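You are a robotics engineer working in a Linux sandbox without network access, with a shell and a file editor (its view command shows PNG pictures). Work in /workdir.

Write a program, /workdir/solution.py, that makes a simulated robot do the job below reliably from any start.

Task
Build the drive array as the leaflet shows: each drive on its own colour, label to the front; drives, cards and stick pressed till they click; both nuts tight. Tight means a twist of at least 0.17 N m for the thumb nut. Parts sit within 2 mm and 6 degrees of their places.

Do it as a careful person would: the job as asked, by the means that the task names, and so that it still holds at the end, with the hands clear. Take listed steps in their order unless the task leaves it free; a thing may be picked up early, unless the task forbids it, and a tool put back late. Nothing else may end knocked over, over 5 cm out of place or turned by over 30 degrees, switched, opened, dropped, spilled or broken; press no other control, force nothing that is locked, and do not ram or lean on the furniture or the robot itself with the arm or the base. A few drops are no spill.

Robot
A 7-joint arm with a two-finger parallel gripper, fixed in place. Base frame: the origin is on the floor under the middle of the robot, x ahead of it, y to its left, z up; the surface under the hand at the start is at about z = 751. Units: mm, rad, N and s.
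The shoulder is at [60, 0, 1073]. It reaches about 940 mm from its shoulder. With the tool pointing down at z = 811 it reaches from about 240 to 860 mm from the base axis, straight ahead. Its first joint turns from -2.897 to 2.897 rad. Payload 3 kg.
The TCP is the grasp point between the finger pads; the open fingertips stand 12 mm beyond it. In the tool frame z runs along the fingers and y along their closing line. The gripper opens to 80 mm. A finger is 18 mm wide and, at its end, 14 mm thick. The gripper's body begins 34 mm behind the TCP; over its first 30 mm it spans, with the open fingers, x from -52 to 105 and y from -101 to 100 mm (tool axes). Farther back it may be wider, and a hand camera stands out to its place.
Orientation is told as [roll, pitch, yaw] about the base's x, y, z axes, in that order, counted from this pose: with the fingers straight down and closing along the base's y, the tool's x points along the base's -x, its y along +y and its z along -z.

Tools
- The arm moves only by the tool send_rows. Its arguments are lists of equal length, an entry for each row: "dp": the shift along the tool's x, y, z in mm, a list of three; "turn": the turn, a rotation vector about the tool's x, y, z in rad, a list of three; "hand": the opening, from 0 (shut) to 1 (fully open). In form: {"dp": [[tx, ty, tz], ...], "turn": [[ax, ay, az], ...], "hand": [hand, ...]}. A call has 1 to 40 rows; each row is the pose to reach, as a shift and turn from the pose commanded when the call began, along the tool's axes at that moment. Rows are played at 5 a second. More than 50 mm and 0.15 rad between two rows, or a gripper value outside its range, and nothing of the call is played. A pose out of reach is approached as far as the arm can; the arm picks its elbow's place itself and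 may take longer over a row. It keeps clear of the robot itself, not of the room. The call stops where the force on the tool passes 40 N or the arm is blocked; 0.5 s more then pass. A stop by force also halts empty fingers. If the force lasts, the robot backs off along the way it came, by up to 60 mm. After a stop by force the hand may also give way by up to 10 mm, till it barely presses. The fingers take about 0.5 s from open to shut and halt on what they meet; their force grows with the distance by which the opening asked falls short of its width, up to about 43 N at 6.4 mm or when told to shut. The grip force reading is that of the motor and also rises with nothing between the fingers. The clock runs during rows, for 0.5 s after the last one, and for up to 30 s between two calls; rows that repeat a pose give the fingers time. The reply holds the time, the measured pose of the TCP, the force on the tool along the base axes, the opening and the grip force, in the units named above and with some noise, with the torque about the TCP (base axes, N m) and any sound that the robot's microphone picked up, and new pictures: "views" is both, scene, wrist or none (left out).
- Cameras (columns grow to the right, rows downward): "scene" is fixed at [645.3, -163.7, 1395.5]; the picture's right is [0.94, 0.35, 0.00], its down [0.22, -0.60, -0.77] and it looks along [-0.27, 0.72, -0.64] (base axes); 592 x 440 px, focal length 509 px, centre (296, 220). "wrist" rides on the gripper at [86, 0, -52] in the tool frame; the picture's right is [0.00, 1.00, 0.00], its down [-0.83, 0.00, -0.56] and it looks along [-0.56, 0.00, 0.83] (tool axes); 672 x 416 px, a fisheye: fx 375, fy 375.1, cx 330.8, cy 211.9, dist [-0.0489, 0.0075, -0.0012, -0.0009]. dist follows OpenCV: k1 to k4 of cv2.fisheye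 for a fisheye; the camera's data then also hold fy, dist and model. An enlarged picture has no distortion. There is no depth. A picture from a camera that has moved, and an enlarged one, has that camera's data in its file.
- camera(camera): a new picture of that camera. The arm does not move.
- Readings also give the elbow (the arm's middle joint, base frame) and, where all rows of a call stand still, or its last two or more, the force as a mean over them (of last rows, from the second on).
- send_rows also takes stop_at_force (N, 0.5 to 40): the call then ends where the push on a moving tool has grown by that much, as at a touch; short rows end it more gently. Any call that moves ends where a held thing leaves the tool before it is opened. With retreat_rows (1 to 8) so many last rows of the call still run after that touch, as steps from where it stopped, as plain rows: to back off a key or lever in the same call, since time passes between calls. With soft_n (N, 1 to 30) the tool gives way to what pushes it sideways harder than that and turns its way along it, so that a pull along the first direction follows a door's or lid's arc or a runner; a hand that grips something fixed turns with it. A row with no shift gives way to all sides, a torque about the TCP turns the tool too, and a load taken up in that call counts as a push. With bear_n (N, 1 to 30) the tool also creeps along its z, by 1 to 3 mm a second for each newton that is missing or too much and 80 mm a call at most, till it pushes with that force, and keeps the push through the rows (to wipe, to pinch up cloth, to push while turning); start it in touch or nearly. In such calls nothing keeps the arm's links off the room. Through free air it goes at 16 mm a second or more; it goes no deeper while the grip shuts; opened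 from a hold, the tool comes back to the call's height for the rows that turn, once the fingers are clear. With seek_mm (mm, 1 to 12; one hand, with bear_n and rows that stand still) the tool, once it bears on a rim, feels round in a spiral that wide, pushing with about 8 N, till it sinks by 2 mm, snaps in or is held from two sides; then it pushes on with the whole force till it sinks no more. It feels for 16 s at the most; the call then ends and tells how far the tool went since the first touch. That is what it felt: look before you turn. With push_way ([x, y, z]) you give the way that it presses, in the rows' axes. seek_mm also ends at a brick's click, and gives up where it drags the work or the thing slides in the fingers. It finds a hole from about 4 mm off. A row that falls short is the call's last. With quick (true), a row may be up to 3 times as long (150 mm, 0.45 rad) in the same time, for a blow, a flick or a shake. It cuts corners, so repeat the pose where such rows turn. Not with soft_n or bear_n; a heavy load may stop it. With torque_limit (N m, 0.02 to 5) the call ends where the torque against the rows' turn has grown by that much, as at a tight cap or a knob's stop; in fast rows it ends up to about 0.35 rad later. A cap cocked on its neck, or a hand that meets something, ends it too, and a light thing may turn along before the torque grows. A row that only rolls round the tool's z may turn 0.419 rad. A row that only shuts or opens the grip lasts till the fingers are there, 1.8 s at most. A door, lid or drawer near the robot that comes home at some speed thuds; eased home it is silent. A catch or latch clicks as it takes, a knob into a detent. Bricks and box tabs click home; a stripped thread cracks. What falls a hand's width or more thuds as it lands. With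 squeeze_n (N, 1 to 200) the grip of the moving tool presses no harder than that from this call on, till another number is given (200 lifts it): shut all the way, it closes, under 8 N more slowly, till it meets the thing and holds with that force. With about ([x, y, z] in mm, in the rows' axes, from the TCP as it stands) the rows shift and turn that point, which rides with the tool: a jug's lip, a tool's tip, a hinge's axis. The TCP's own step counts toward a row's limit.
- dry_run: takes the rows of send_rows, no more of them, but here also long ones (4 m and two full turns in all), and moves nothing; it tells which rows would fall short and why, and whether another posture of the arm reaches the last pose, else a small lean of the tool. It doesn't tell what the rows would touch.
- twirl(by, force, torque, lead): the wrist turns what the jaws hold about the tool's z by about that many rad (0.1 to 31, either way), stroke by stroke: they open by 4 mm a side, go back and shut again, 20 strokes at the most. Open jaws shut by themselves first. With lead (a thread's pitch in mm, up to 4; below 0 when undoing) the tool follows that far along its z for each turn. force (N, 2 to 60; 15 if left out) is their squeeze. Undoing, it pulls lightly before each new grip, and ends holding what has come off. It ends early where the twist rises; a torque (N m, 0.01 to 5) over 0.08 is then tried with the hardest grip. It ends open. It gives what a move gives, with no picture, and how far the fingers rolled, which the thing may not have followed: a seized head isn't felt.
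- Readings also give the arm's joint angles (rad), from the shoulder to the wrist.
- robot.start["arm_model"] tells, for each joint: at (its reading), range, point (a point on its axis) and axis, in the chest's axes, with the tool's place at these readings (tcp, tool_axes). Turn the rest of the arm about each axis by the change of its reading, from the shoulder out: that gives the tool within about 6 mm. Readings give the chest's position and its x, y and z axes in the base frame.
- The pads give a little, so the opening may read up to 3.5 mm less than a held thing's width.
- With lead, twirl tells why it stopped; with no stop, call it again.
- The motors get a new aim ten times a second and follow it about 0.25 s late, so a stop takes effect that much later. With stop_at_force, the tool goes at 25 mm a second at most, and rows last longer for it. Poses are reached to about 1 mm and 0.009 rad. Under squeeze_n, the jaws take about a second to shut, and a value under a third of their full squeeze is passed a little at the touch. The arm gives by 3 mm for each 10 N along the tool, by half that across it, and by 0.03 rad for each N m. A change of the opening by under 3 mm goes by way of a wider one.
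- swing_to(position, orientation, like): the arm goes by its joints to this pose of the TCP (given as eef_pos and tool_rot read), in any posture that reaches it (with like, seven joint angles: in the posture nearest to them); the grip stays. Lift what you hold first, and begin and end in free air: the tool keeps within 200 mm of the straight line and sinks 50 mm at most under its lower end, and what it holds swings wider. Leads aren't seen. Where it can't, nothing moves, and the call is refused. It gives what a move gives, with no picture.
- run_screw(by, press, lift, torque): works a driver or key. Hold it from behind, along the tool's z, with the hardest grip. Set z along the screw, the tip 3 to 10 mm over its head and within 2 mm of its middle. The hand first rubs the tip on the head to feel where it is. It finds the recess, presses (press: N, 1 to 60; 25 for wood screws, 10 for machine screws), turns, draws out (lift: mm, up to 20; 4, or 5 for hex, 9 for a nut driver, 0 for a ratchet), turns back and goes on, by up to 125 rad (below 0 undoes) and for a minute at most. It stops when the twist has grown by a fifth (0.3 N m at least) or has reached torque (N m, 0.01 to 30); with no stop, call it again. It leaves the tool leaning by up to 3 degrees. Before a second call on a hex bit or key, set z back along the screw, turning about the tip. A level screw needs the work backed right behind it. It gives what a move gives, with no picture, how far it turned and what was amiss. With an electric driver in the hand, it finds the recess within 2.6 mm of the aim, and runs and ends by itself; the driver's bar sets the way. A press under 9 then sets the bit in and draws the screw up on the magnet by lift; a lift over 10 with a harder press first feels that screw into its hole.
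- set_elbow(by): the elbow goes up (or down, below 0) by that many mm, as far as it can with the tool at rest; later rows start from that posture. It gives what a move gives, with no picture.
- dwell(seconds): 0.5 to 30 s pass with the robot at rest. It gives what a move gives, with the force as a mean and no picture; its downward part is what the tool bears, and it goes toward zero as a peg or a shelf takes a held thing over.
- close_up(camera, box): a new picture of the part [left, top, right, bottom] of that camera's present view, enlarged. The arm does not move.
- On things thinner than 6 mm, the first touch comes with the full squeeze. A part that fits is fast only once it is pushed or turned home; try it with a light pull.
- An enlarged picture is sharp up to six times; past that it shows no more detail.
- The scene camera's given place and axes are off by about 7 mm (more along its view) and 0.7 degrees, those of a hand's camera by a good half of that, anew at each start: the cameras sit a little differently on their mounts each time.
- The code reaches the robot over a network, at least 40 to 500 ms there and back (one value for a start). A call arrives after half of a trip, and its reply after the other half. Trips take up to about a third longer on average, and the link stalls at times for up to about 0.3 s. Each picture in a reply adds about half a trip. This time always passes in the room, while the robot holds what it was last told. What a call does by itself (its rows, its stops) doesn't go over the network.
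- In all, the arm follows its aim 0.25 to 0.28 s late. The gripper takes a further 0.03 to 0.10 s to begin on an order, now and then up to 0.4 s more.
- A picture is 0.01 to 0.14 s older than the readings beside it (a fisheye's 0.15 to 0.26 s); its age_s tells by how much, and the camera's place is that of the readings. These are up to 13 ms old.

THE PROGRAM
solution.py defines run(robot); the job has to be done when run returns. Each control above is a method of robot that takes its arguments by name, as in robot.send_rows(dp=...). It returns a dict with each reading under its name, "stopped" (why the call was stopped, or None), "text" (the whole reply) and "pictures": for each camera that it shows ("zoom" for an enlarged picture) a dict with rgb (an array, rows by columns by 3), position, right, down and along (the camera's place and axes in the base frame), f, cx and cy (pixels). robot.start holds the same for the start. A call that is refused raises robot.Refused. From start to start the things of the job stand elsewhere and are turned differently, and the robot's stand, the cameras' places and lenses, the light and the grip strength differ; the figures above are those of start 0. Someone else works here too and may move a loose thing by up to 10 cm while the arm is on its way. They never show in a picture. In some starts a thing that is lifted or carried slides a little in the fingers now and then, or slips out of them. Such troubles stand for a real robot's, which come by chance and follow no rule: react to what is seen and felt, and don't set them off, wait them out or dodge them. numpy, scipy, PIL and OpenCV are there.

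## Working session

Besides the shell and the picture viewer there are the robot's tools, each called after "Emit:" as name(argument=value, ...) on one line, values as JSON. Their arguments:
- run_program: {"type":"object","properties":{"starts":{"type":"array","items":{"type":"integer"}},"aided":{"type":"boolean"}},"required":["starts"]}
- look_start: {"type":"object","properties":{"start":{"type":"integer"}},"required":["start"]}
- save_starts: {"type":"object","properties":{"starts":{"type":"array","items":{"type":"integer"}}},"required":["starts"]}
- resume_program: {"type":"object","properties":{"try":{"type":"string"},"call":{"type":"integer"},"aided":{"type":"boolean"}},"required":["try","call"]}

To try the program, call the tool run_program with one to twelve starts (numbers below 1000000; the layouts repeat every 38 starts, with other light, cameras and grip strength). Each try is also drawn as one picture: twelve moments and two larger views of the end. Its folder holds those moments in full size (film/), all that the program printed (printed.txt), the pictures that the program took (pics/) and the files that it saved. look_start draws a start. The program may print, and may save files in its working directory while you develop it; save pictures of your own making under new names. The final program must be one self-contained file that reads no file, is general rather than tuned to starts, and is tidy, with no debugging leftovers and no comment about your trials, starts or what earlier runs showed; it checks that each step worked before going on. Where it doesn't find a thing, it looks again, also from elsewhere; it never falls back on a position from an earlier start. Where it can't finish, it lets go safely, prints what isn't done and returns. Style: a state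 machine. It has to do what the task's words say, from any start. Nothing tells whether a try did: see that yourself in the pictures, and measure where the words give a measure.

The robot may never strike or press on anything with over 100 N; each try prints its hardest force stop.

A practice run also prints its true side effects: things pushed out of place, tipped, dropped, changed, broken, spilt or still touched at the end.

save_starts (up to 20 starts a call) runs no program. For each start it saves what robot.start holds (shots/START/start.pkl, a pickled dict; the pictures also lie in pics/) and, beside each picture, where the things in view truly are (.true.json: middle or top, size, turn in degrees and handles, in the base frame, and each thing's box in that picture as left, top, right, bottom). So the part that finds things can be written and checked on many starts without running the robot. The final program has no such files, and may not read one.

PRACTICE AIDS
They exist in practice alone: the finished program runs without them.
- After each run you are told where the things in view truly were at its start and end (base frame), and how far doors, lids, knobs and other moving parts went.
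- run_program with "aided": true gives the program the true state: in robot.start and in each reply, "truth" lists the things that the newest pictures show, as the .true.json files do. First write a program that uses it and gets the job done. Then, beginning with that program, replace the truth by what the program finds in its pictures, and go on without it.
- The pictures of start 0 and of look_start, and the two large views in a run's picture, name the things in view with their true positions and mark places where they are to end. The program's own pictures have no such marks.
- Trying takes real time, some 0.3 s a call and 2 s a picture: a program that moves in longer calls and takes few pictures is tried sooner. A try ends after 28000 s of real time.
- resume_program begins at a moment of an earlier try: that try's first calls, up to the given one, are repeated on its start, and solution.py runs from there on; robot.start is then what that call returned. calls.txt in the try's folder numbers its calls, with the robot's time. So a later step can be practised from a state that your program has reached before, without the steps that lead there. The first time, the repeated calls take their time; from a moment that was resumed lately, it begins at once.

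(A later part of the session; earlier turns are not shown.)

```bash
cd /workdir && cat src/70_job.py
```

```text
# ----------------------------------------------------------------------------- the job

# How a part was felt to sit: not yet home; down at its seat; clicked, pressed or screwed home.
LOOSELY, DOWN, FIRMLY = range(3)


class Job:
    """The state machine: each state is a method that returns the next one's name.

    part: the one in work; held: its pose in the tool's axes; goal: where it is taken to;
    target: the tool's pose when it is there; proud: how far above its seat it was left; sits: how it was felt to.
    """
    PATIENCE, TORQUES = 12, (0.25, 0.25, 0.25, 0.25, 0.24, 0.23, 0.22, 0.21)

    def __init__(self, robot):
        self.arm = Arm(robot)
        self.scene = Scene(self.arm)
        self.state, self.setbacks = 'orient', 0
        self.part = self.plan = self.held = self.origin = self.goal = self.target = None
        self.proud, self.tare, self.sits, self.stalled = 0.0, 0.0, LOOSELY, False

    def step(self):
        try:
            self.state = getattr(self, self.state)()
        except Trouble as trouble:
            why, self.state = trouble.args
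            print(f'{self.part.name if self.part else "chassis"}: {why}')
            self.setbacks += 1
            if self.setbacks > self.PATIENCE:
                self.state = 'give_up'

    # ------------------------------------------------------------------------- taking stock

    def orient(self):
        arm, scene = self.arm, self.scene
        if self.setbacks:
            arm.swing(flat(yaw=-0.1 * self.setbacks) @ arm.home @ flat(yaw=0.7 * (-1) ** self.setbacks))
        if not (scene.orient({camera: scene.eyes.picture(camera) for camera in ('wrist', 'scene')})
                and scene.calibrate_hand_camera()):
            scene.room = None
            raise Trouble('it was not found', 'orient')
        return 'survey'

    def survey(self):
        scene = self.scene
        scene.sweep()
        scene.measure_mat()
        scene.take_stock()
        if any(part.pose is None for part in scene.parts) and scene.surveys < 3:
            return 'survey'
        scene.travel(self.arm.home)
        if not scene.calibrate_scene_camera():
            raise Trouble('the scene camera does not show it', 'orient')
        scene.measure_leaflet()
        self.setbacks = 0
        return 'choose'

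    def search(self):
        scene, part = self.scene, self.part
        self.clear_hand()
        scene.sweep()
        scene.refit_chassis(scene.pictures)
        scene.take_stock()
        return self.seek_at_seat() if part.pose is None and part.seat is not None else 'choose'

    def choose(self):
        waiting = [part for part in self.scene.parts if not part.done]
        if not waiting:
            return 'finish'
        due = [part for part in waiting if part.step == waiting[0].step]
        if len(due) == 2 and all(part.pose is not None for part in due):
            cost = self.scene.cost_of_order(*due)
            if cost > 2 and self.scene.cost_of_order(*due[::-1]) < cost - 0.1:
                due.reverse()
        self.part = min(due, key=lambda part: (not part.strayed, part.pose is not None))
        if self.part.pose is None:
            raise Trouble('it was not found', 'search')
        return self.seek_at_seat() if self.over_seat(self.part.pose) else 'locate'

    def over_seat(self, pose):
        """Whether the part, at that pose, is in or above the seat that it was last taken to."""
        seat = self.part.seat
        return seat is not None and upright(pose) and np.linalg.norm((pose - self.scene.chassis @ seat)[:2, 3]) < 10

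    def seek_at_seat(self):
        self.goal, self.proud, self.sits = self.scene.chassis @ self.part.seat, self.part.entry, LOOSELY
        return 'check'

    # ------------------------------------------------------------------------- taking a part

    def make_plan(self):
        """Plans the part's way; returns the tool's pose for taking it, or the present one if there is none."""
        self.scene.room.allow_for(self.part.model, self.part.pose)
        self.plan = self.scene.planner(self.part).plan(self.part.pose, self.scene.free_seats(self.part))
        return self.plan.start @ self.plan.grip.hold if np.isfinite(self.plan.cost) else self.arm.aim

    def clearing(self, tool):
        """How far the hand has to rise from that pose to be above the part."""
        return apply(self.part.pose, self.part.model.corners)[:, 2].max() - apply(tool, HAND_CORNERS)[:, 2].min()

    def locate(self):
        part, scene = self.part, self.scene
        self.clear_hand()
        if part.strayed:
            scene.study(part)
        pictures = [scene.look_at(part, self.make_plan())]
        found = scene.fit_loose(part, pictures, part.pose, 5)
        if found.quality < 0.75:
            found = max(found, scene.fit_loose(part, pictures, part.pose, 14), key=lambda f: f.quality)
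        if found.quality < 0.45:
            raise Trouble('it is not where it was', 'search')
        part.pose = found.pose
        scene.settle_facing(part, pictures)
        for slant in (0.35, 0.5, 0.65):
            if part.kind in FACES and part.facing < 0.7:
                scene.look_at_face(part, slant)

        tool = self.make_plan()
        if np.isinf(self.plan.cost):
            part.lose()
            raise Trouble('the hand has no room for it', 'search')
        if scene.room.margin(tool)[1] < 10:
            self.arm.set_grip(self.plan.openings[0])
        scene.travel(raised(tool, scene.free_height(part, tool, self.arm.grip, self.clearing(tool) + 25)))
        pictures.append(scene.close_picture(part, part.pose))
        found = scene.fit_loose(part, pictures, part.pose, 2)
        if scene.fit_loose(part, pictures[1:], found.pose, 1).quality < 0.4:
            raise Trouble('it is not where it was', 'search')
        self.plan = self.plan._replace(start=found.pose @ inverse(part.pose) @ self.plan.start)
        part.pose = found.pose
        return 'pick'

    def grasp_pose(self):
        """The planned grip with the fingers closing level, so that they do not lever the part."""
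        start, hold = self.plan.start, self.plan.grip.hold
        plumb = upright(start) and not self.scene.in_holder(start) and lean_of(start) < 0.07
        R = ((levelled(start, 0) if plumb else start) @ hold)[:3, :3]
        R = rot(np.cross(R[:, 1], unit(R[:, 1] * [1, 1, 0]))) @ R
        return frame(apply(start @ hold, PAD) - R @ PAD, R)

    def draw_round(self):
        """Shuts the fingers lightly on a part that stands aslant between them, and draws it off the wall as it turns."""
        part, arm, start, tool = self.part, self.arm, self.plan.start, self.arm.aim
        for share in np.linspace(0, 1, 7):
            pose = between(part.pose, start, share)
            slant = angle_between(pose, start)
            arm.grip = min(arm.grip, self.plan.grip.width / np.cos(slant) + 20 * np.tan(slant))
            arm.rows([shifted(tool, self.scene.room.off_wall(part.model, pose))] * 3, squeeze_n=5)
        arm.grip = 0.0
        arm.rest(5)
        arm.rest(5, squeeze_n=200)

    def pick(self):
        part, arm, grip, tool = self.part, self.arm, self.plan.grip, self.grasp_pose()
        arm.set_grip(self.plan.openings[0])
        self.tare, above = arm.weigh(), self.clearing(tool)
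        if not arm.lower(tool, PAD, (above + 14, above + 6, 8, 0)):
            if arm.pose[2, 3] - tool[2, 3] > 2.5 or apply(arm.pose, TIPS)[:, 2].min() > self.scene.room.table + 3:
                raise Trouble('the fingers met something beside it', 'locate')
        error = inverse(arm.pose) @ tool
        if part.kind == 'comb' and upright(part.pose) and angle_between(self.plan.start, part.pose) > 0.1:
            self.draw_round()
        else:
            arm.set_grip(0)
        if not max(grip.width - 4.5, arm.SHUT) < arm.opening < grip.width + 1.5:
            arm.set_grip(self.plan.openings[0])
            raise Trouble('the fingers did not close on it', 'locate')
        self.held = frame(error[:3, 3] * [1, 0, 1], rot(rotvec(error[:3, :3]) * [0, 1, 0])) @ inverse(grip.hold)
        self.origin, self.stalled, arm.holding, part.pose = self.plan.start, False, True, None
        return 'lift'

    def lift(self):
        """Lifts the part a little; sets it back if it is stuck, or if it has slid and can be taken afresh."""
        part, arm, taken_at = self.part, self.arm, self.arm.aim
        if not arm.feel(raised(taken_at, 22), 5) or arm.weigh() - self.tare > part.weight + 1:
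            arm.feel(taken_at, 5, 2)
            self.let_go(self.origin, self.plan.openings[0])
            raise Trouble('it did not come free of its holder', 'locate')
        seen = self.scene.fit_held(part, self.held, self.scene.held_pictures(part, self.held), [0])
        slide = (arm.pose @ self.held - arm.pose @ seen.pose)[2, 3]
        if seen.slid and slide > (13 if self.scene.in_holder(self.origin) else 5) and self.setbacks < 3:
            arm.feel(taken_at, 3, 1)
            if abs((arm.pose @ seen.pose - self.origin)[2, 3]) < 3:
                self.let_go(self.origin, self.plan.openings[0])
                raise Trouble('it slid in the fingers', 'locate')
        return 'carry'

    def outline(self):
        """Corners of the hand and its load, which may have slid a little."""
        load = apply(self.held, self.part.model.corners)
        return np.vstack([hand_corners(self.arm.opening), load, load - 10 * self.held[:3, 2]])

    def carry(self):
        scene, outline = self.scene, self.outline()
        scene.travel(scene.showing_pose(self.part, self.held, self.plan.end @ inverse(self.held), outline), outline)
        return 'examine'

    def follow_chassis(self):
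        before = self.scene.chassis
        self.scene.refit_chassis([self.scene.eyes.picture('scene', padded(MODELS['chassis'], before, 100))])
        if self.plan.seated:
            self.plan = self.plan._replace(end=self.scene.chassis @ inverse(before) @ self.plan.end)

    def plan_onward(self, seats):
        return self.scene.planner(self.part, [self.plan.grip._replace(hold=inverse(self.held))]).onward(seats)

    def examine(self):
        """Measures how the part lies in the fingers, and plans anew if it has slid."""
        part, scene = self.part, self.scene
        pictures, pivots = scene.held_pictures(part, self.held), [0, 0.14, -0.14]
        if self.stalled:
            self.follow_chassis()
            pivots += [0.28, -0.28]
        elif part.kind not in SWAYING:
            scene.refine_scene_camera(part, self.held, pictures)
        seen = scene.fit_held(part, self.held, pictures, pivots)
        if seen.slid or (seen.sure and (self.stalled or part.kind in SWAYING)):
            self.held = seen.pose
            plan = self.plan_onward(scene.free_seats(part) if self.plan.seated else [])
            if np.isfinite(plan.cost):
                self.plan = plan
        self.goal = self.plan.end
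        if not self.plan.seated:
            return 'park'
        seat = min(scene.free_seats(part), key=lambda T: gap_between(part.model, T, self.goal))
        part.seat, self.proud = inverse(scene.chassis) @ seat, self.goal[2, 3] - seat[2, 3]
        return 'align'

    def let_go(self, pose, opening):
        """Opens the fingers, leaving the part at that pose, and draws them up from it."""
        arm = self.arm
        arm.set_grip(opening)
        self.held, self.part.pose = None, pose
        way = self.scene.free_height(self.part, arm.aim, arm.grip, self.clearing(arm.aim) + 8)
        if not arm.feel(raised(arm.aim, way), 5, 8):
            raise Trouble('the fingers caught on something', 'recover')

    def clear_hand(self):
        self.scene.rise()
        self.arm.grip = 80.0

    def set_down(self, goal):
        arm, scene, tool = self.arm, self.scene, goal @ inverse(self.held)
        scene.travel(raised(tool, scene.free_height(self.part, tool, arm.opening, 30)), self.outline())
        if arm.lower(tool, self.held[:3, 3], (14, 6), 3):
            arm.feel(raised(arm.aim, -14), 3, 1)
        self.let_go(goal, self.plan.openings[1])

    def park(self):
        """Stands the part on the mat, to take it with another grip."""
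        self.part.parked += 1
        self.set_down(self.goal)
        if self.part.parked > 5:
            raise Trouble('no grip takes it to its seat', 'locate')
        return 'locate'

    # ------------------------------------------------------------------------- setting a part in

    def align(self):
        part, scene, arm = self.part, self.scene, self.arm
        tool, outline = scene.chassis @ part.seat @ inverse(self.held), self.outline()
        scene.travel(raised(tool, scene.free_height(part, tool, arm.opening, part.entry + 22)), outline)
        if not scene.check_chassis(part.seat[:3, 3], [(part.model, arm.pose @ self.held)]):
            scene.travel(arm.home, outline)
            self.follow_chassis()
            raise Trouble('the chassis is not where it was', 'carry')
        self.goal = scene.chassis @ part.seat
        self.target = self.goal @ inverse(self.held)
        return 'insert'

    def height_left(self):
        """How far the foot of the held part, or else the fingertips, have still to go down."""
        point = TIP if self.held is None else self.held[:3, 3]
        return apply(self.arm.pose - self.target, point)[2]

    def sink(self, level, force, step=1):
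        """Feels down to that height over the seat; tells whether it got there."""
        self.arm.feel(raised(self.arm.aim, level - self.height_left()), force, step)
        return self.height_left() < level + 1.5

    def slide_in(self, bottom, force):
        """Feels the part down to that height over its seat, seeking its way where it catches."""
        arm = self.arm
        while self.height_left() > bottom + 1.5 and not arm.clicked:
            left = self.height_left()
            push = 3 if self.part.kind == 'comb' and left > self.part.entry - 20 else force
            if 14 < left < self.part.entry - 14:
                arm.rest(3)
                arm.aim = shifted(arm.aim, np.round(0.12 * arm.force * [1, 1, 0]))
                free = self.sink(max(left - 20, 10, bottom), push, 3)
            else:
                free = self.sink(max(left - 20, bottom), push)
            left = self.height_left()
            if not free and left > bottom + 1.5:
                arm.seek(min(push, 10), 4)
                if self.height_left() > left - 1.5:
                    return False
        return True

    def find_grooves(self):
        """Taps a drive down lightly, here and to either side, till its foot is between the combs' teeth."""
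        arm, over = self.arm, self.arm.aim
        for offset in (0, 4, -4, 8, -8):
            arm.rows([shifted(over, offset * self.goal[:3, 1])] * 2)
            if self.sink(self.part.entry - 10, 4):
                arm.feel(raised(over, -23), 8, 2)
                return True
            arm.feel(raised(arm.aim, (over - arm.aim)[2, 3]), 4)
        return False

    def push_home(self, force):
        """Sets the part in and presses it down; tells whether it was felt or heard to be home."""
        part, arm = self.part, self.arm
        if not self.slide_in(min(part.entry - 4, 9) if part.click else 0, force):
            return False
        if not arm.clicked:
            self.sink(-7, 16 if part.click else force)
        if part.click and not arm.clicked and self.height_left() > -2:
            self.sink(-12, 30)
        return -2.5 < self.height_left() < (2.5 if arm.clicked else 1.7)

    def safe_force(self):
        """The push that neither turns the part in the fingers nor jams it on the posts."""
        lever = np.linalg.norm(apply(inverse(self.held), PAD)[:2])
        return float(np.clip(300 / (lever + 12), 5, 6 if self.part.kind in ON_POSTS else 16))

    def insert(self):
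        part, arm = self.part, self.arm
        arm.clicked, self.sits, bottom = False, LOOSELY, THREAD if part.kind == 'nut' else self.proud
        arm.lower(self.target, self.held[:3, 3], part.entry + np.array([14, 8, 3]))
        if self.height_left() > part.entry + 6 or (part.kind == 'drive' and not self.find_grooves()):
            entered = False
        elif bottom > 1:
            entered = self.slide_in(bottom + (part.kind == 'nut'), self.safe_force())
        else:
            entered = self.push_home(self.safe_force())
            self.sits = FIRMLY if entered and arm.clicked else DOWN if entered and not part.click else LOOSELY
        left = self.height_left()
        if part.kind == 'nut':
            entered &= left > THREAD - 2
        else:
            entered |= arm.clicked or left < min(part.entry / 2, 3.5)
        if not entered and (arm.feel(raised(arm.aim, 12), 4, 2) or left > part.entry - 3):
            self.stalled = True
            raise Trouble('it does not go in', 'carry')
        return 'release'

    def release(self):
        self.proud = max(self.height_left(), 0.0)
        self.let_go(self.goal, self.plan.openings[1])
        return 'check'

    def check(self):
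        """Looks whether the part is down in its seat."""
        part, scene, heights = self.part, self.scene, np.arange(0, self.proud + 10, 3)
        self.clear_hand()
        fits = scene.fit_seated(part, self.goal, heights)
        if self.sits == LOOSELY and max(map(evidence, fits)) < 4:
            part.pose = self.goal
            scene.look_at(part, self.arm.aim)
            scene.check_chassis(part.seat[:3, 3], [])
            self.goal = scene.chassis @ part.seat
            fits = scene.fit_seated(part, self.goal, heights)
        best = max(fits, key=lambda f: f.quality)
        self.proud = best.pose[2, 3] - self.goal[2, 3]
        if self.sits == FIRMLY:
            home = self.proud < 2 or best.quality < max(fits[0].quality + 0.25, 0.6)
        elif self.sits == DOWN:
            home = self.proud < 1.5 or best.quality < 0.6
        else:
            home = self.proud < 1.5 and best.quality > 0.6 and not part.click and part.kind != 'nut'
        if home:
            part.done, part.pose, self.setbacks = True, self.goal, 0
            return 'choose'
        if best.quality < 0.35:
            part.lose()
            raise Trouble('it is not at its seat', 'search')
        part.pose = best.pose
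        if self.sits == FIRMLY:
            raise Trouble('it is not down in its seat', 'tighten' if part.kind == 'nut' else 'locate')
        return 'tighten' if part.kind == 'nut' else 'press'

    def press(self):
        """Presses the part home with the tips of the shut fingers."""
        part, scene, arm = self.part, self.scene, self.arm
        planner = scene.planner(part, presses_of(part.kind)) if presses_of(part.kind) else None
        costs = planner.costs + planner.choose([self.goal], {0: 0}).cost if planner else np.array([np.inf])
        if np.isinf(costs.min()) or self.proud > 14:
            raise Trouble('it is not down in its seat', 'locate')
        self.target = self.goal @ planner.holds[costs.argmin()]
        arm.set_grip(0)
        scene.travel(raised(self.target, scene.free_height(part, self.target, 0, self.proud + 20)))
        arm.clicked = False
        arm.lower(self.target, TIP, self.proud + np.array([12, 6]))
        if not self.push_home(10):
            raise Trouble('it cannot be pressed home', 'locate')
        self.proud, self.sits = 0.0, FIRMLY
        return 'check'

    def screw_down(self, seat, proud):
        """Twirls the nut that stands so far above its seat till it is tight; tells whether it is."""
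        arm, scene = self.arm, self.scene
        tools = np.array([frame(seat[:3, 3] + UP * (19 + proud), turn[:3, :3] @ TOOL_DOWN) for turn in self.part.twins])
        tool = tools[np.abs(arm.chain.solve(tools).joints[:, 5] + 1.8).argmin()]
        scene.travel(raised(tool, 45))
        arm.set_grip(34)
        heights = (24, 16, 6, 0)
        for torque in self.TORQUES:
            if not arm.lower(tool, PAD, heights):
                break
            stop = arm.twirl(4 * np.pi, torque)
            if stop:
                arm.set_grip(36)
                return 'twist' in stop
            turn = flat(*seat[:2, 3], arm.pose[2, 3], yaw_of(arm.pose @ frame(R=TOOL_DOWN)))
            tool, heights = turn @ frame(R=TOOL_DOWN), (5, 0)
        return False

    def tighten(self):
        self.sits = FIRMLY if self.screw_down(self.goal, self.proud) else LOOSELY
        if self.sits == LOOSELY:
            raise Trouble('it has not come tight', 'check')
        return 'check'

    # ------------------------------------------------------------------------- mishaps and the end

    def trace(self):
        """Where to look for a part that the fingers no longer hold: at its seat, where it stood, or all over."""
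        part, pose, self.held = self.part, self.arm.pose @ self.held, None
        if self.over_seat(pose):
            return self.seek_at_seat()
        if distance(pose, self.origin) < 40:
            part.pose, part.strayed = self.origin, True
            return 'locate'
        part.lose()
        return 'search'

    def lost(self):
        arm = self.arm
        arm.rest(5)
        arm.holding = self.stalled = arm.opening > arm.SHUT
        return 'carry' if arm.holding else self.trace()

    def recover(self):
        """The arm has met something; it draws up, and leaves what it holds if that is stuck."""
        arm, state = self.arm, 'search' if self.part else 'orient'
        if self.held is not None:
            self.stalled = True
            if arm.feel(raised(arm.aim, 20), 8, 2):
                return 'carry'
            arm.set_grip(self.plan.openings[1])
            state = self.trace()
        arm.rows(line(arm.aim, raised(arm.aim, 40), 4), soft_n=2)
        return state

    def finish(self):
        """Tries the first nut again, since the second one draws the plate down too."""
        self.part = next(p for p in self.scene.parts if p.kind == 'nut' and p is not self.part)
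        if not self.screw_down(self.part.pose, 0.0):
            raise Trouble('it has not come tight', 'finish')
        self.scene.travel(self.arm.home)
        print('The drive array is built.')
        return 'end'

    def give_up(self):
        try:
            if self.held is not None:
                plan = self.plan_onward([])
                self.set_down(plan.end if np.isfinite(plan.cost) else self.origin)
            if self.scene.room:
                self.scene.rise()
        except Trouble as trouble:
            print(trouble.args[0])
        print('Not done:', ', '.join(p.name for p in self.scene.parts if not p.done) or 'the last try of the nuts')
        return 'end'


def run(robot):
    job = Job(robot)
    while job.state != 'end':
        job.step()
```

```bash
cd /workdir && cat src/55_parts.py src/50_room.py
```

```text
# ----------------------------------------------------------------------------- parts and grips

# A way to grip: across the part's x (axis 0) or y (axis 1), whose faces are `width` apart, `length`
# long and reach from `low` up to `top`; they lie `middle` off the part's origin.
Jaws = namedtuple('Jaws', 'axis width length low top cost middle', defaults=(0.0, 0.0))

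# turns, flips: how many turns about z (0: any) and about x leave it the same; sides: on which it may
# come to lie; lifted: how high its holder keeps it; entry: how far it slides into its seat; early: how
# far above the seat it may be let go; click: whether it is pressed home; weight: in N.
Kind = namedtuple('Kind', 'turns flips sides lifted entry early click weight jaws')
KINDS = {
    'battery': Kind(2, 1, 'yx', 0, 8, 4, False, 0.5, [Jaws(0, 17.8, 28, 2, 41.5), Jaws(1, 33.5, 12, 2, 41.5, 0.1)]),
    'memory': Kind(2, 1, 'x', 6, 5, 0, True, 0.1, [Jaws(0, 4, 64, 8, 29), Jaws(1, 68, 1.4, 8, 30, 0.5)]),
    'card': Kind(1, 1, 'xX', 6, 8, 4, True, 0.5, [Jaws(0, 1.6, 91.7, 10, 64)]),
    'filter': Kind(2, 4, 'x', 6, 10, 6, False, 0.2, [Jaws(0, 6, 59.7, 10, 60), Jaws(1, 59.7, 6, 10, 60, 0.1)]),
    'stick': Kind(2, 1, 'yx', 6, 11, 4, True, 0.1, [Jaws(1, 8, 13, 14, 47), Jaws(0, 18, 3, 14, 47, 0.2)]),
    'fan': Kind(2, 4, 'x', 0, 10, 6, False, 0.8, [Jaws(1, 59.7, 24.8, 2, 60), Jaws(0, 24.8, 59.7, 2, 60, 0.2)]),
    'comb': Kind(1, 1, 'yYxX', 0, 134, 28, False, 1.05, [Jaws(0, 20, 96, 2, 60, middle=2.3)]),
    'sleeve': Kind(0, 2, 'y', 0, 74, 16, False, 0.3, [Jaws(0, 15, 1, 2, 57)]),
    'drive': Kind(1, 1, 'y', 6, 54, 10, True, 1.1, [Jaws(0, 69.8, 9.2, 60, 110), Jaws(1, 9.6, 69.8, 60, 110, 0.2)]),
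    'plate': Kind(2, 1, '', 0, 17, 0, False, 1.4, [Jaws(0, 14, 58, 4, 19.5)]),
    'nut': Kind(0, 1, 'yz', 0, 13, 0, False, 0.4, [Jaws(0, 24, 1, 10, 20)]),
}
ON_POSTS, SWAYING = ('comb', 'sleeve', 'plate', 'nut'), ('memory', 'drive')

# The quarter turns that bring the side along an axis (a capital: against it) down.
SIDES = {'x': (0, 1, 0), 'X': (0, -1, 0), 'y': (-1, 0, 0), 'Y': (1, 0, 0), 'z': (2, 0, 0)}

PAD, TIP = np.array([0.0, 0.0, 3.0]), np.array([0.0, 0.0, 12.0])
TIPS = rounded(18.4, 0, 12)
PAD_POINTS = np.array([(x, 0, z) for x in range(-8, 9, 2) for z in range(-5, 12, 2)])
LEANS = np.radians([0, 7, -7, 14, -14, 21, -21, 28, -28, 36, -36, 45, -45, 55, -55, 65, -65])

# hold: the tool's pose in the part's frame
Grip = namedtuple('Grip', 'hold width cost')


@functools.lru_cache(None)
def hand_skin(opening):
    """Points on the fingers and on the near side of the gripper's body."""
    finger = FINGER_SKIN[::3] + [0, opening / 2, 0]
    return np.vstack([BODY_SKIN[BODY_SKIN[:, 2] > -70], finger, finger * [1, -1, 1]])


def hold_at(pad, across, approach):
    R = np.c_[np.cross(across, approach), across, approach]
    return frame(pad - R @ PAD, R)


def hand_fits(model, hold, width):
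    """Whether the hand, holding the part like that, touches it with nothing but its pads."""
    pads = apply(hold, PAD_POINTS + [[(0, width / 2, 0)], [(0, -width / 2, 0)]])
    return (min(solid.gap(pads).min() for solid in model.solids) > -0.7
            and min(solid.gap(apply(hold, hand_skin(width + 6))).min() for solid in model.solids) > 1)


@functools.lru_cache(None)
def grips_of(kind):
    """All firm grips on an upright part; the cost grows with lean, leverage and a small or shallow hold."""
    grips = []
    for jaws in KINDS[kind].jaws:
        across = np.eye(3)[jaws.axis]
        along = np.cross(UP, across)
        reach = jaws.length / 2 - 4
        offsets = spaced(0, reach, 11) if reach > 2 else {'drive': [0, 3, 6.5], 'sleeve': [0, 3, 6.5, 8.5]}.get(kind, [0])
        depths = [d for d in (24, 16, 8, 4.5, 1) if jaws.top - d > jaws.low]
        sides = (1, -1) if KINDS[kind].turns == 1 else (1,)
        for side, offset, lean, depth in itertools.product(sides, np.unique([offsets, np.negative(offsets)]),
                                                           LEANS, depths):
            hold = hold_at(across * jaws.middle + along * offset + UP * (jaws.top - depth),
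                           side * across, rot(across * lean) @ -UP)
            pad = apply(hold, PAD_POINTS)
            on = (np.abs(pad @ along) < jaws.length / 2 + 0.6) & (pad[:, 2] > jaws.low) & (pad[:, 2] < jaws.top)
            share = on.mean() * 18 / min(max(jaws.length, 2), 18)
            if share > 0.3 and hand_fits(MODELS[kind], hold, jaws.width):
                leverage = abs(offset) / (12 if reach <= 2 else 40)
                slight = 2 * max(0.9 - share, 0) ** 2 + ((22 - depth) ** 2 - (22 - depths[0]) ** 2) / 250
                grips.append(Grip(hold, jaws.width, jaws.cost + 0.8 * abs(lean) + lean ** 2 + leverage + slight))
    return grips


@functools.lru_cache(None)
def grips_all_round(kind):
    """Grips on a fallen part; some take it with just the corner of the pads that comes down to the table."""
    model, grips = MODELS[kind], []
    low, high = model.corners.min(0), model.corners.max(0)
    for solid, axis, angle in itertools.product(model.solids, range(3), np.radians(np.arange(0, 360, 7.5))):
        width, inplane = 2 * solid.half[axis], [(axis + 1) % 3, (axis + 2) % 3]
        if not 5 < width < 72 or (axis == 1 and not KINDS[kind].turns):
            continue
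        face = np.maximum(solid.half - np.array([solid.corner, solid.corner, solid.bevel]) * (0.3 if axis == 2 else 1), 1)
        corner = 9 * (abs(np.sin(angle)) + abs(np.cos(angle))) + 1
        across, approach = np.eye(3)[axis], np.zeros(3)
        approach[inplane] = np.cos(angle), np.sin(angle)
        places = [{*solid.middle[k] + spaced(-1, 1, 10 / face[k]) * max(face[k] - 5, 0), low[k] + corner, high[k] - corner,
                   *(s.middle[k] - s.half[k] - corner - 0.2 for s in model.solids if s is not solid)} for k in inplane]
        for place, side in itertools.product(itertools.product(*places), (1, -1)):
            pad = solid.middle.copy()
            pad[inplane] = place
            hold = hold_at(pad, side * across, approach)
            on = (np.abs(apply(hold, PAD_POINTS) - solid.middle) <= face).all(1).sum()
            if on > 3 and hand_fits(model, hold, width):
                leverage = KINDS[kind].weight * np.linalg.norm(pad - model.middle) / 60
                grips.append(Grip(hold, width, 4 / np.sqrt(on) + leverage))
    return grips


@functools.lru_cache(None)
def presses_of(kind):
    """All ways to set the shut fingers' tips on the top of a kind of part."""
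    model, presses = MODELS[kind], []
    top = max(model.solids, key=lambda solid: solid.middle[2] + solid.half[2])
    long = np.eye(3)[top.half[:2].argmax()]
    for yaw, lean, shift, offset in itertools.product(np.arange(24) * np.pi / 12, np.radians([0, 10, -10, 20, -20]),
                                                      (0, 5, -5), (0, 0.3, -0.3, 0.6, -0.6)):
        R = rot(UP * yaw) @ rot([0, lean, 0]) @ TOOL_DOWN
        touch = TIP + [9 * np.sign(-R[2, 0]) if lean else shift, 0, 0]
        hold = frame(top.middle + (UP + offset * long) * top.half - R @ touch, R)
        seam = abs(R[:, 0] @ long) if top.half.min() < 3 else 0
        gap = min(solid.gap(apply(hold, hand_skin(0))).min() for solid in model.solids)
        if not (lean and shift) and seam < 0.9 and gap > -0.5:
            presses.append(Grip(hold, 0.0, 2 * abs(lean) + abs(shift) / 25 + 1.5 * abs(offset) + seam / 3))
    return presses


def turned_over(model, turn):
    """That turn about the middle of the box that holds the model."""
    middle = (model.corners.min(0) + model.corners.max(0)) / 2
    return frame(middle, rot(turn)) @ frame(-middle)


def lying(model, side):
    """The model's pose as it lies on that side, over the origin."""
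    R = rot(np.pi / 2 * np.array(SIDES[side]))
    corners = model.corners @ R.T
    return frame(-np.r_[(corners.min(0) + corners.max(0))[:2] / 2, corners[:, 2].min()], R)


class Thing:
    """A part, with its step in the leaflet and the seats (in the chassis' frame) that it may take.

    rests: its poses on a bare table; strayed: whether it has been lost from sight, and so may have fallen.
    """

    def __init__(self, step, name, kind, colours, seats):
        self.step, self.name, self.kind, self.colours, self.seats = step, name, kind, colours, seats
        self.model = MODELS[kind]
        self.turns, self.flips, sides, self.lifted, self.entry, self.early, self.click, self.weight, _ = KINDS[kind]
        self.rests = [np.eye(4)] * (kind not in ('card', 'memory')) + [lying(self.model, side) for side in sides]
        self.pose = self.seat = self.holder = None
        self.done, self.strayed, self.parked, self.facing = False, False, 0, 0.0

    def lose(self):
        self.pose, self.strayed = None, True

    def likely_rests(self):
        """Upright as it has stood; once it has strayed, also on its sides."""
        stood = [flat(z=self.lifted * (not self.parked))]
        return stood + [T for T in self.rests if self.strayed and not np.allclose(T, stood[0])]

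    def regrips(self, pose):
        """How often the hand has to turn it, from that pose, till it stands."""
        level = any(abs(pose[2, jaws.axis]) < 0.5 for jaws in KINDS[self.kind].jaws)
        return 0 if upright(pose) else 1 if pose[2, 2] > -0.5 and (level or not self.turns) else 2

    @property
    def twins(self):
        """The turns about its z after which it is the same."""
        count = self.turns or 24
        return np.array([flat(yaw=2 * np.pi * k / count) for k in range(count)])

    def holder_at(self, pose):
        """(model, pose) of the plate and the slot that it stands in."""
        x, y = 2 * self.model.solids[0].half[:2]
        solids = [Solid(x + 50, y + 40, -self.lifted, 0), Solid(x + 6, y + 6, 0, 10)]
        return Model(solids), flat(*pose[:3, 3], yaw_of(pose))


def leaflet_parts():
    """The parts in the leaflet's order."""
    def posts(z):
        return [flat(-POST_X, 0, z), flat(POST_X, 0, z, np.pi)]

    def drives(step, *colours):
        return [Thing(step, f'{c} drive', 'drive', [None, c], [flat(0, BAYS[c], 20)]) for c in colours]

    def pair(step, name, kind, colour, z):
        return [Thing(step, f'{n} {name}', kind, [colour], posts(BOARD + z)) for n in ('first', 'second')]

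    return [Thing(2, 'purple battery', 'battery', ['purple'], [flat(-107.3, -37.6, BOARD)]),
            Thing(2, 'memory card', 'memory', ['teal'], [flat(-108, 24, BOARD)]),
            Thing(3, 'red controller card', 'card', ['crimson'], [flat(-72, 0, BOARD)]),
            Thing(4, 'dust filter', 'filter', ['white'], [flat(110.4, 14.5, BOARD)]),
            Thing(4, 'orange stick', 'stick', ['orange'], [flat(95, -48, BOARD)]),
            Thing(5, 'fan', 'fan', ['black'], [flat(79.5, 14.5, BOARD)]),
            *pair(6, 'comb', 'comb', 'white', 0), *pair(7, 'sleeve', 'sleeve', 'steel', 60),
            *drives(8, 'green', 'blue'), *drives(9, 'yellow', 'red'),
            Thing(10, 'top plate', 'plate', ['steel', 'black'], [flat(0, 0, BOARD + 117)]),
            *pair(11, 'thumb nut', 'nut', 'brass', 121)]


# start, end: the part's poses when the fingers have shut and when they open; openings: of the
# fingers there; seated: whether the end is at its seat
Plan = namedtuple('Plan', 'cost grip start end openings seated')

# For each grip: the least cost of taking or leaving the part, and the pose and the opening for it.
Choice = namedtuple('Choice', 'cost pose opening')


class Planner:
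    """Chooses a grip that the hand has room for where a part is and where it goes."""
    TAKE, LEAVE, TURN = {14: 0, 9: 0.15, 5.5: 0.5}, {8: 0, 5.5: 0.15, 3.5: 0.5}, {60: 0, 45: 0, 30: 0}

    def __init__(self, room, obstacles, part, grips=None):
        self.room, self.obstacles, self.part = room, obstacles, part
        self.relief = Relief(room.mat, obstacles)
        self.grips = grips or (grips_of if upright(part.pose) else grips_all_round)(part.kind)
        self.holds = np.array([grip.hold for grip in self.grips])
        self.widths = np.array([grip.width for grip in self.grips])
        self.costs = np.array([grip.cost for grip in self.grips])

    def reach_costs(self, tools, rise):
        """The cost of tool poses, and of the ways straight up from them, to the arm and at the walls."""
        lifted = np.stack([tools] * 3)
        lifted[..., 2, 3] += np.array([0, rise / 2, rise])[:, None]
        posture, gap = self.room.margin(lifted, hand_corners(self.widths.max() + 10))
        q = posture.joints
        cost = (3 * np.maximum(1.1 - q[..., 2], 0) + np.maximum(np.abs(q[..., 3]) - 0.6, 0)
                + 2 * np.maximum(0.45 - q[..., 4], 0) + 3 * np.maximum(0.1 - posture.slack, 0)
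                + np.maximum(1 - gap / 25, 0) + np.maximum(1 - gap / 5, 0))
        return np.where((posture.slack > 0) & (gap > 0), cost, np.inf).max(0), posture.balls[0]

    def feasible(self, pose):
        """Which grips on the part at that pose point downward, close level and keep above the table."""
        rows = pose[2] @ self.holds
        body, tips = ((rows[:, :3] @ points.T).min(1) + rows[:, 3] - self.room.table for points in (BODY_CORNERS, TIPS))
        return (rows[:, 2] < -0.2) & (np.abs(rows[:, 1]) < 0.2) & (body > 1.6) & (tips > 0.3)

    def choose(self, poses, spares, usable=True, surcharge=0.0, best=None):
        """The Choice among poses of the part, for the grips that are usable; spares: {mm of opening: cost}."""
        count = len(self.grips)
        best = best or Choice(np.full(count, np.inf), np.stack([np.eye(4)] * count), np.zeros(count))
        for pose in poses:
            k = np.flatnonzero(usable & (best.cost > surcharge + 0.05) & self.feasible(pose))
            if not len(k):
                continue
            cost, balls = self.reach_costs(pose @ self.holds[k], self.room.table + self.room.ABOVE_ALL - pose[2, 3])
            k, cost, balls = (v[cost + surcharge < best.cost[k]] for v in (k, cost + surcharge, balls))
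            tools = pose @ self.holds[k]
            gap = self.relief.body_gap(tools, balls)
            k, tools, cost = (v[gap > 2.5] for v in (k, tools, cost + np.maximum(1 - gap / 10, 0)))
            for spare, extra in spares.items():
                opening = np.minimum(self.widths[k] + spare, 80)
                gap = self.relief.finger_gap(tools, opening)
                total = np.where(gap > 0.9, cost + extra + 1.5 * np.maximum(1 - gap / 4, 0), np.inf)
                better = total < best.cost[k]
                best.cost[k[better]], best.pose[k[better]], best.opening[k[better]] = total[better], pose, opening[better]
        return best

    def take(self, pose, usable=True):
        """The Choice for taking the part; a comb may be turned on the spot by the fingers as they shut."""
        part = self.part
        turns = np.arange(1 if upright(pose) else part.flips) * 2 * np.pi / part.flips
        poses = np.vstack([pose @ turned_over(part.model, (a, 0, 0)) @ part.twins for a in turns])
        best = self.choose(poses, self.TAKE, usable)
        if part.kind == 'comb' and upright(pose) and (best.cost + self.costs).min() > 2.5:
            beside = Planner(self.room, self.obstacles + [(part.model, pose)], part)
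            for way, pivot in itertools.product((1, -1), (0, 22, -22)):
                near = np.abs(self.holds[:, 1] @ np.r_[PAD, 1] - pivot) < 12
                for angle in np.radians(np.arange(10, 61 - abs(pivot) / 2.2, 10)):
                    turned = pose @ flat(0, pivot, 0, way * angle) @ flat(0, -pivot)
                    drawn = shifted(turned, UP + self.room.off_wall(part.model, turned))
                    if self.relief.gaps(drawn, part.model.points).min() < 3:
                        break
                    beside.choose([turned], self.TURN, near, 2 + angle + abs(pivot) / 30, best)
        return best

    def leave(self, seats, usable=True):
        """The Choice for leaving the part at one of the seats, or in its guide a little above it."""
        part, best = self.part, None
        for early in np.unique(np.minimum(np.arange(0, 30, 4), part.early)):
            surcharge = 0.3 * bool(early) + early / 18
            best = self.choose([raised(seat, early) for seat in seats], self.LEAVE, usable, surcharge, best)
        return best

    def join(self, take, leave, seated):
        total = self.costs + take.cost + leave.cost
        k = total.argmin()
        return Plan(total[k], self.grips[k], take.pose[k], leave.pose[k], (take.opening[k], leave.opening[k]), seated)

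    def cheapest(self, costs, count=40):
        total = self.costs + costs
        return total <= min(np.sort(total)[:count][-1], 99)

    def free_spots(self):
        """Poses on the mat, in easy reach, with the most room round them."""
        points = apply(self.room.mat, lattice(range(-320, 241, 20), range(-120, 141, 20), 0))
        around = np.vstack([circle(d, 1) for d in (1, 60, 120, 170)])
        room = np.minimum(self.relief.gaps(np.eye(4), points[:, None] + around), 30)
        awkward = np.abs(np.linalg.norm((points - self.room.chain.shoulder)[:, :2], axis=1) - 500)
        score = room.mean(1) - np.maximum(awkward - 60, 0) / 15 - 100 * (room[:, :32].min(1) < 28)
        spots = []
        while len(spots) < 3 and score.max() > -50:
            spots.append(flat(*points[score.argmax()]))
            score[np.linalg.norm(points - spots[-1][:3, 3], axis=1) < 90] = -100
        return spots

    def stands(self, rest):
        """The ways to set the part on a free spot in that rest, each with its twins."""
        twins = self.part.twins if upright(rest) else np.eye(4)[None]
        yaws = np.arange(0, 2 * np.pi / len(twins) - 0.01, np.pi / 6)
        return [spot @ flat(yaw=yaw) @ rest @ twins for spot in self.free_spots() for yaw in yaws]

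    def to_rest(self, take):
        """The Plan to a free spot: upright if the grips allow, else such that the next grip can turn it further."""
        part, best = self.part, self.join(take, take._replace(cost=np.inf), False)
        for rest in part.rests:
            further = np.any([self.feasible(raised(T, self.room.table + 1)) for T in part.rests + part.seats
                              if part.regrips(T) < part.regrips(rest)], axis=0)
            usable = self.cheapest(np.where(self.feasible(raised(rest, self.room.table)), take.cost, np.inf), 200)
            for poses in self.stands(rest) if usable.any() and best.cost > 4 * part.regrips(rest) else ():
                plan = self.join(take, self.choose(poses, self.TAKE, usable), False)
                cost = plan.cost + 4 * part.regrips(rest)
                if cost < best.cost and not upright(rest):
                    cost += min((self.costs + self.take(plan.end, further).cost).min(), 50)
                if cost < best.cost:
                    best = plan._replace(cost=cost)
        return best

    def plan(self, pose, seats):
        """The cheapest Plan: to a seat, or to a free spot from where another grip takes it there."""
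        part, take = self.part, self.take(pose)
        if not upright(pose):
            seated, parked = self.join(take, self.leave(seats, np.isfinite(take.cost)), True), self.to_rest(take)
            if seated.cost + 4 < parked.cost + 2 * part.parked or parked.cost > 50:
                return seated
            return parked
        leave = self.leave(seats)
        best = self.join(take, leave, True)
        if part.turns == 1 and angle_between(best.start, pose) > 0.1:
            best = best._replace(cost=np.inf)
        detour = 1.5 + 2 * bool(part.holder) + 2 * part.parked
        least = (self.costs + take.cost).min() + (self.costs + leave.cost).min() + self.costs.min() + detour
        if best.cost > least and upright(part.rests[0]):
            first, second = self.cheapest(take.cost), self.cheapest(leave.cost)
            for poses in self.stands(part.rests[0]):
                there = self.join(take, self.choose(poses, self.TAKE, first), False)
                if there.cost < best.cost:
                    cost = there.cost + self.join(self.choose(poses, self.TAKE, second), leave, True).cost + detour
                    if cost < best.cost:
                        best = there._replace(cost=cost)
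        return best

    def onward(self, seats):
        """The Plan for the part as it is held: to one of the seats if that can be, else to a free spot."""
        held = Choice(np.zeros(1), np.eye(4)[None], np.full(1, 80.0))
        plan = self.join(held, self.leave(seats), True)
        return plan if np.isfinite(plan.cost) else self.to_rest(held)

# ----------------------------------------------------------------------------- room for the hand

def skin(solids, step):
    """Points on the outer faces of some blocks."""
    faces = []
    for solid in solids:
        grid = np.array(list(itertools.product(*[spaced(-h, h, step) for h in solid.half])))
        faces.append(grid[(np.abs(grid) > solid.half - 1e-6).any(1)] + solid.middle)
    points = np.vstack(faces)
    probes = points[:, None] + 0.5 * np.vstack([np.eye(3), -np.eye(3)])
    return points[(np.min([solid.gap(probes) for solid in solids], axis=0) > 0.1).any(1)]


BODY = [Solid(39, 202, -46, -34), Solid(48, 204, -64, -46), Solid(56, 206, -80, -64), Solid(64, 208, -126, -80),
        Solid(25, 32, -81, -45, -40), Solid(31, 27, -79, -45, 91), Solid(50, 14, -98, -68, 56),
        Solid(70, 68, -152, -113, 0, -58)]
BODY_SKIN, FINGER_SKIN = skin(BODY, 6), skin(finger_solids(0, [1]), 3)
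BODY_CORNERS = np.vstack([s.vertices() for s in BODY])


def hand_corners(opening=80.0):
    return np.vstack([BODY_CORNERS, Solid(18.6, opening + 28, -6, 12).vertices()])


HAND_CORNERS = hand_corners()


def placed(tools, points):
    return points @ np.swapaxes(tools[..., :3, :3], -1, -2) + tools[..., None, :3, 3]


class Relief:
    """For each height, how far a spot on the table is from the nearest thing that stands higher."""
    CELL, SIZE = 0.5, MAT + 200

    def __init__(self, mat, obstacles):
        self.back = inverse(mat @ flat(*-self.SIZE / 2))
        shapes = [apply(self.back @ pose, solid.vertices()) for model, pose in obstacles for solid in model.solids]
        tops = np.array([2 * np.ceil(shape[:, 2].max() / 2 - 0.1) for shape in shapes])
        self.tops = np.unique(tops)
        free = np.ones(np.int32(self.SIZE[::-1] / self.CELL), np.uint8)
        self.layers = np.full((len(self.tops) + 1, *free.shape), 255, np.uint8)
        for level in reversed(range(len(self.tops))):
            for k in np.flatnonzero(tops == self.tops[level]):
                cv2.fillConvexPoly(free, cv2.convexHull(np.int32(shapes[k][:, :2] / self.CELL * 8)), 0, shift=3)
            self.layers[level] = cv2.convertScaleAbs(cv2.distanceTransform(free, cv2.DIST_L2, 5), alpha=4 * self.CELL)

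    def gaps(self, tools, points):
        """For each tool pose, the gaps beside points that are given in its axes."""
        p = placed(np.float32(self.back @ tools), np.float32(points))
        column, row = (np.clip(np.int32(p[..., k] / self.CELL + 0.5), 0, self.layers.shape[2 - k] - 1) for k in (0, 1))
        return self.layers[np.searchsorted(self.tops, p[..., 2] - 1.5), row, column] / np.float32(4) * (p[..., 2] > 0.3)

    def finger_gap(self, tools, openings):
        sides = [tools @ frame(R=np.diag([1, side, 1])) for side in (1, -1)]
        for side in sides:
            side[..., :3, 3] += side[..., :3, 1] * np.reshape(openings, (-1, 1)) / 2
        return np.min([self.gaps(side, FINGER_SKIN).min(-1) for side in sides], axis=0)

    def body_gap(self, tools, balls):
        above = placed(self.back @ tools, BODY_CORNERS)[..., 2].min(-1)
        gap = np.minimum(self.gaps(tools, BODY_SKIN).min(-1), above + 1)
        for sink, girth in ((1.0, 0.6), (0.8, 0.85), (0.5, 1.0)):
            beside = self.gaps(np.eye(4), balls - sink * Chain.RADII[:, None] * UP) - girth * Chain.RADII
            gap = np.minimum(gap, np.where(beside < 0, 0, 60).min(-1))
        return gap


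class Room:
    """The mat (x to the wall at its left end, y to the robot), and the ways above it."""
    ABOVE_ALL = POST_TOP + 27

    def __init__(self, chain, mat):
        self.chain, self.mat = chain, mat
        self.leaflet, self.wall = mat @ flat(20, -MAT[1] / 2 - 25), MAT[0] / 2 + 22

    @property
    def table(self):
        return self.mat[2, 3]

    def wall_gap(self, points):
        """Distance from the wall beside the mat and from the leaflet that leans behind it."""
        p = apply(inverse(self.leaflet), points)
        beyond = np.maximum(p @ LEAFLET_UP - LEAFLET[1], p[..., 0] - LEAFLET[0] / 2) - 8
        leaflet = np.maximum(p @ np.cross(LEAFLET_UP, (1, 0, 0)) - 3, beyond)
        return np.minimum(self.wall - apply(inverse(self.mat), points)[..., 0], leaflet)

    def allow_for(self, model, pose):
        """The wall cannot be nearer than a thing that leans on it."""
        reach = apply(inverse(self.mat) @ pose, model.corners)[:, 0].max()
        self.wall = np.clip(reach - 1, self.wall, MAT[0] / 2 + 25)

    def off_wall(self, model, pose):
        """The shift that takes a thing clear of the wall."""
        return -self.mat[:3, 0] * max(0.0, 4 - self.wall_gap(apply(pose, model.corners)).min())

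    def margin(self, tools, outline=HAND_CORNERS):
        """The arm's posture for tool poses, and its distance from wall and leaflet."""
        posture = self.chain.solve(tools)
        gap = np.minimum((self.wall_gap(posture.balls) - self.chain.RADII).min(-1),
                         self.wall_gap(placed(tools, outline)).min(-1))
        return posture, gap

    def too_low(self, tools, outline):
        return self.table + self.ABOVE_ALL - placed(tools, outline)[..., 2].min(-1)

    def aloft(self, tool, outline=HAND_CORNERS):
        """The pose raised till the hand and its load are above everything on the table."""
        return raised(tool, max(0.0, self.too_low(tool, outline)))

    def legs(self, start, goal, outline, depth=3):
        """Stops on the way between two poses aloft, so that no swing sinks; and all poses passed."""
        passed = self.chain.sweep(*(self.chain.solve(T).joints for T in (start, goal)))
        dips = self.too_low(np.array(passed), outline)
        if dips.max() < 8 or depth == 0:
            return [goal], passed
        stop = raised(passed[dips.argmax()], dips.max() + 10)
        first, second = self.legs(start, stop, outline, depth - 1), self.legs(stop, goal, outline, depth - 1)
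        return first[0] + second[0], first[1] + second[1]

    def route(self, start, goal, outline):
        """Stops between two poses aloft, by a detour where the wall asks for it."""
        middle = self.chain.solve(frame(self.mat[:3, 3] + UP * 330, TOOL_DOWN)).joints
        ways = [[start, goal]]
        for share in (0.4, 1.0):
            a, b = (self.aloft(self.chain.tool(np.r_[(q + share * (middle - q))[:5], q[5]]), outline)
                    for q in self.chain.solve(np.array([start, goal])).joints)
            ways += [[start, a, goal], [start, b, goal], [start, a, b, goal]]
        best, best_gap = None, -np.inf
        for way in ways:
            stops, passed = (sum(lists, []) for lists in zip(*[self.legs(a, b, outline) for a, b in zip(way, way[1:])]))
            gaps = self.margin(np.array(passed), outline)[1]
            gap = min(gaps.min() - min(gaps[0], gaps[-1], 30) + 1, 0)
            if gap > best_gap:
                best, best_gap = stops, gap
            if gap == 0:
                break
        return best

    def viewpoints(self, target, distances, spare=30):
        """Free tool poses above everything from which the hand camera looks at the target."""
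        out = unit((target - self.chain.shoulder) * [1, 1, 0])
        turns = [rot(np.cross(out, UP) * lean) @ rot(UP * yaw) @ rot([0, pitch, 0]) @ TOOL_DOWN
                 for lean in (0, 0.3) for pitch in (0, 0.3, 0.6) for yaw in np.arange(24) * np.pi / 12]
        tools = np.array([[frame(target - R @ (CAMERA_PLACE + d * CAMERA_AXES[2]), R) for d in distances] for R in turns])
        posture, gap = self.margin(tools)
        free = (posture.slack > 0.05) & (gap > spare) & (self.too_low(tools, HAND_CORNERS) < 0)
        nearest = free & (free.cumsum(1) == 1)
        return tools[nearest], posture.joints[nearest]
```

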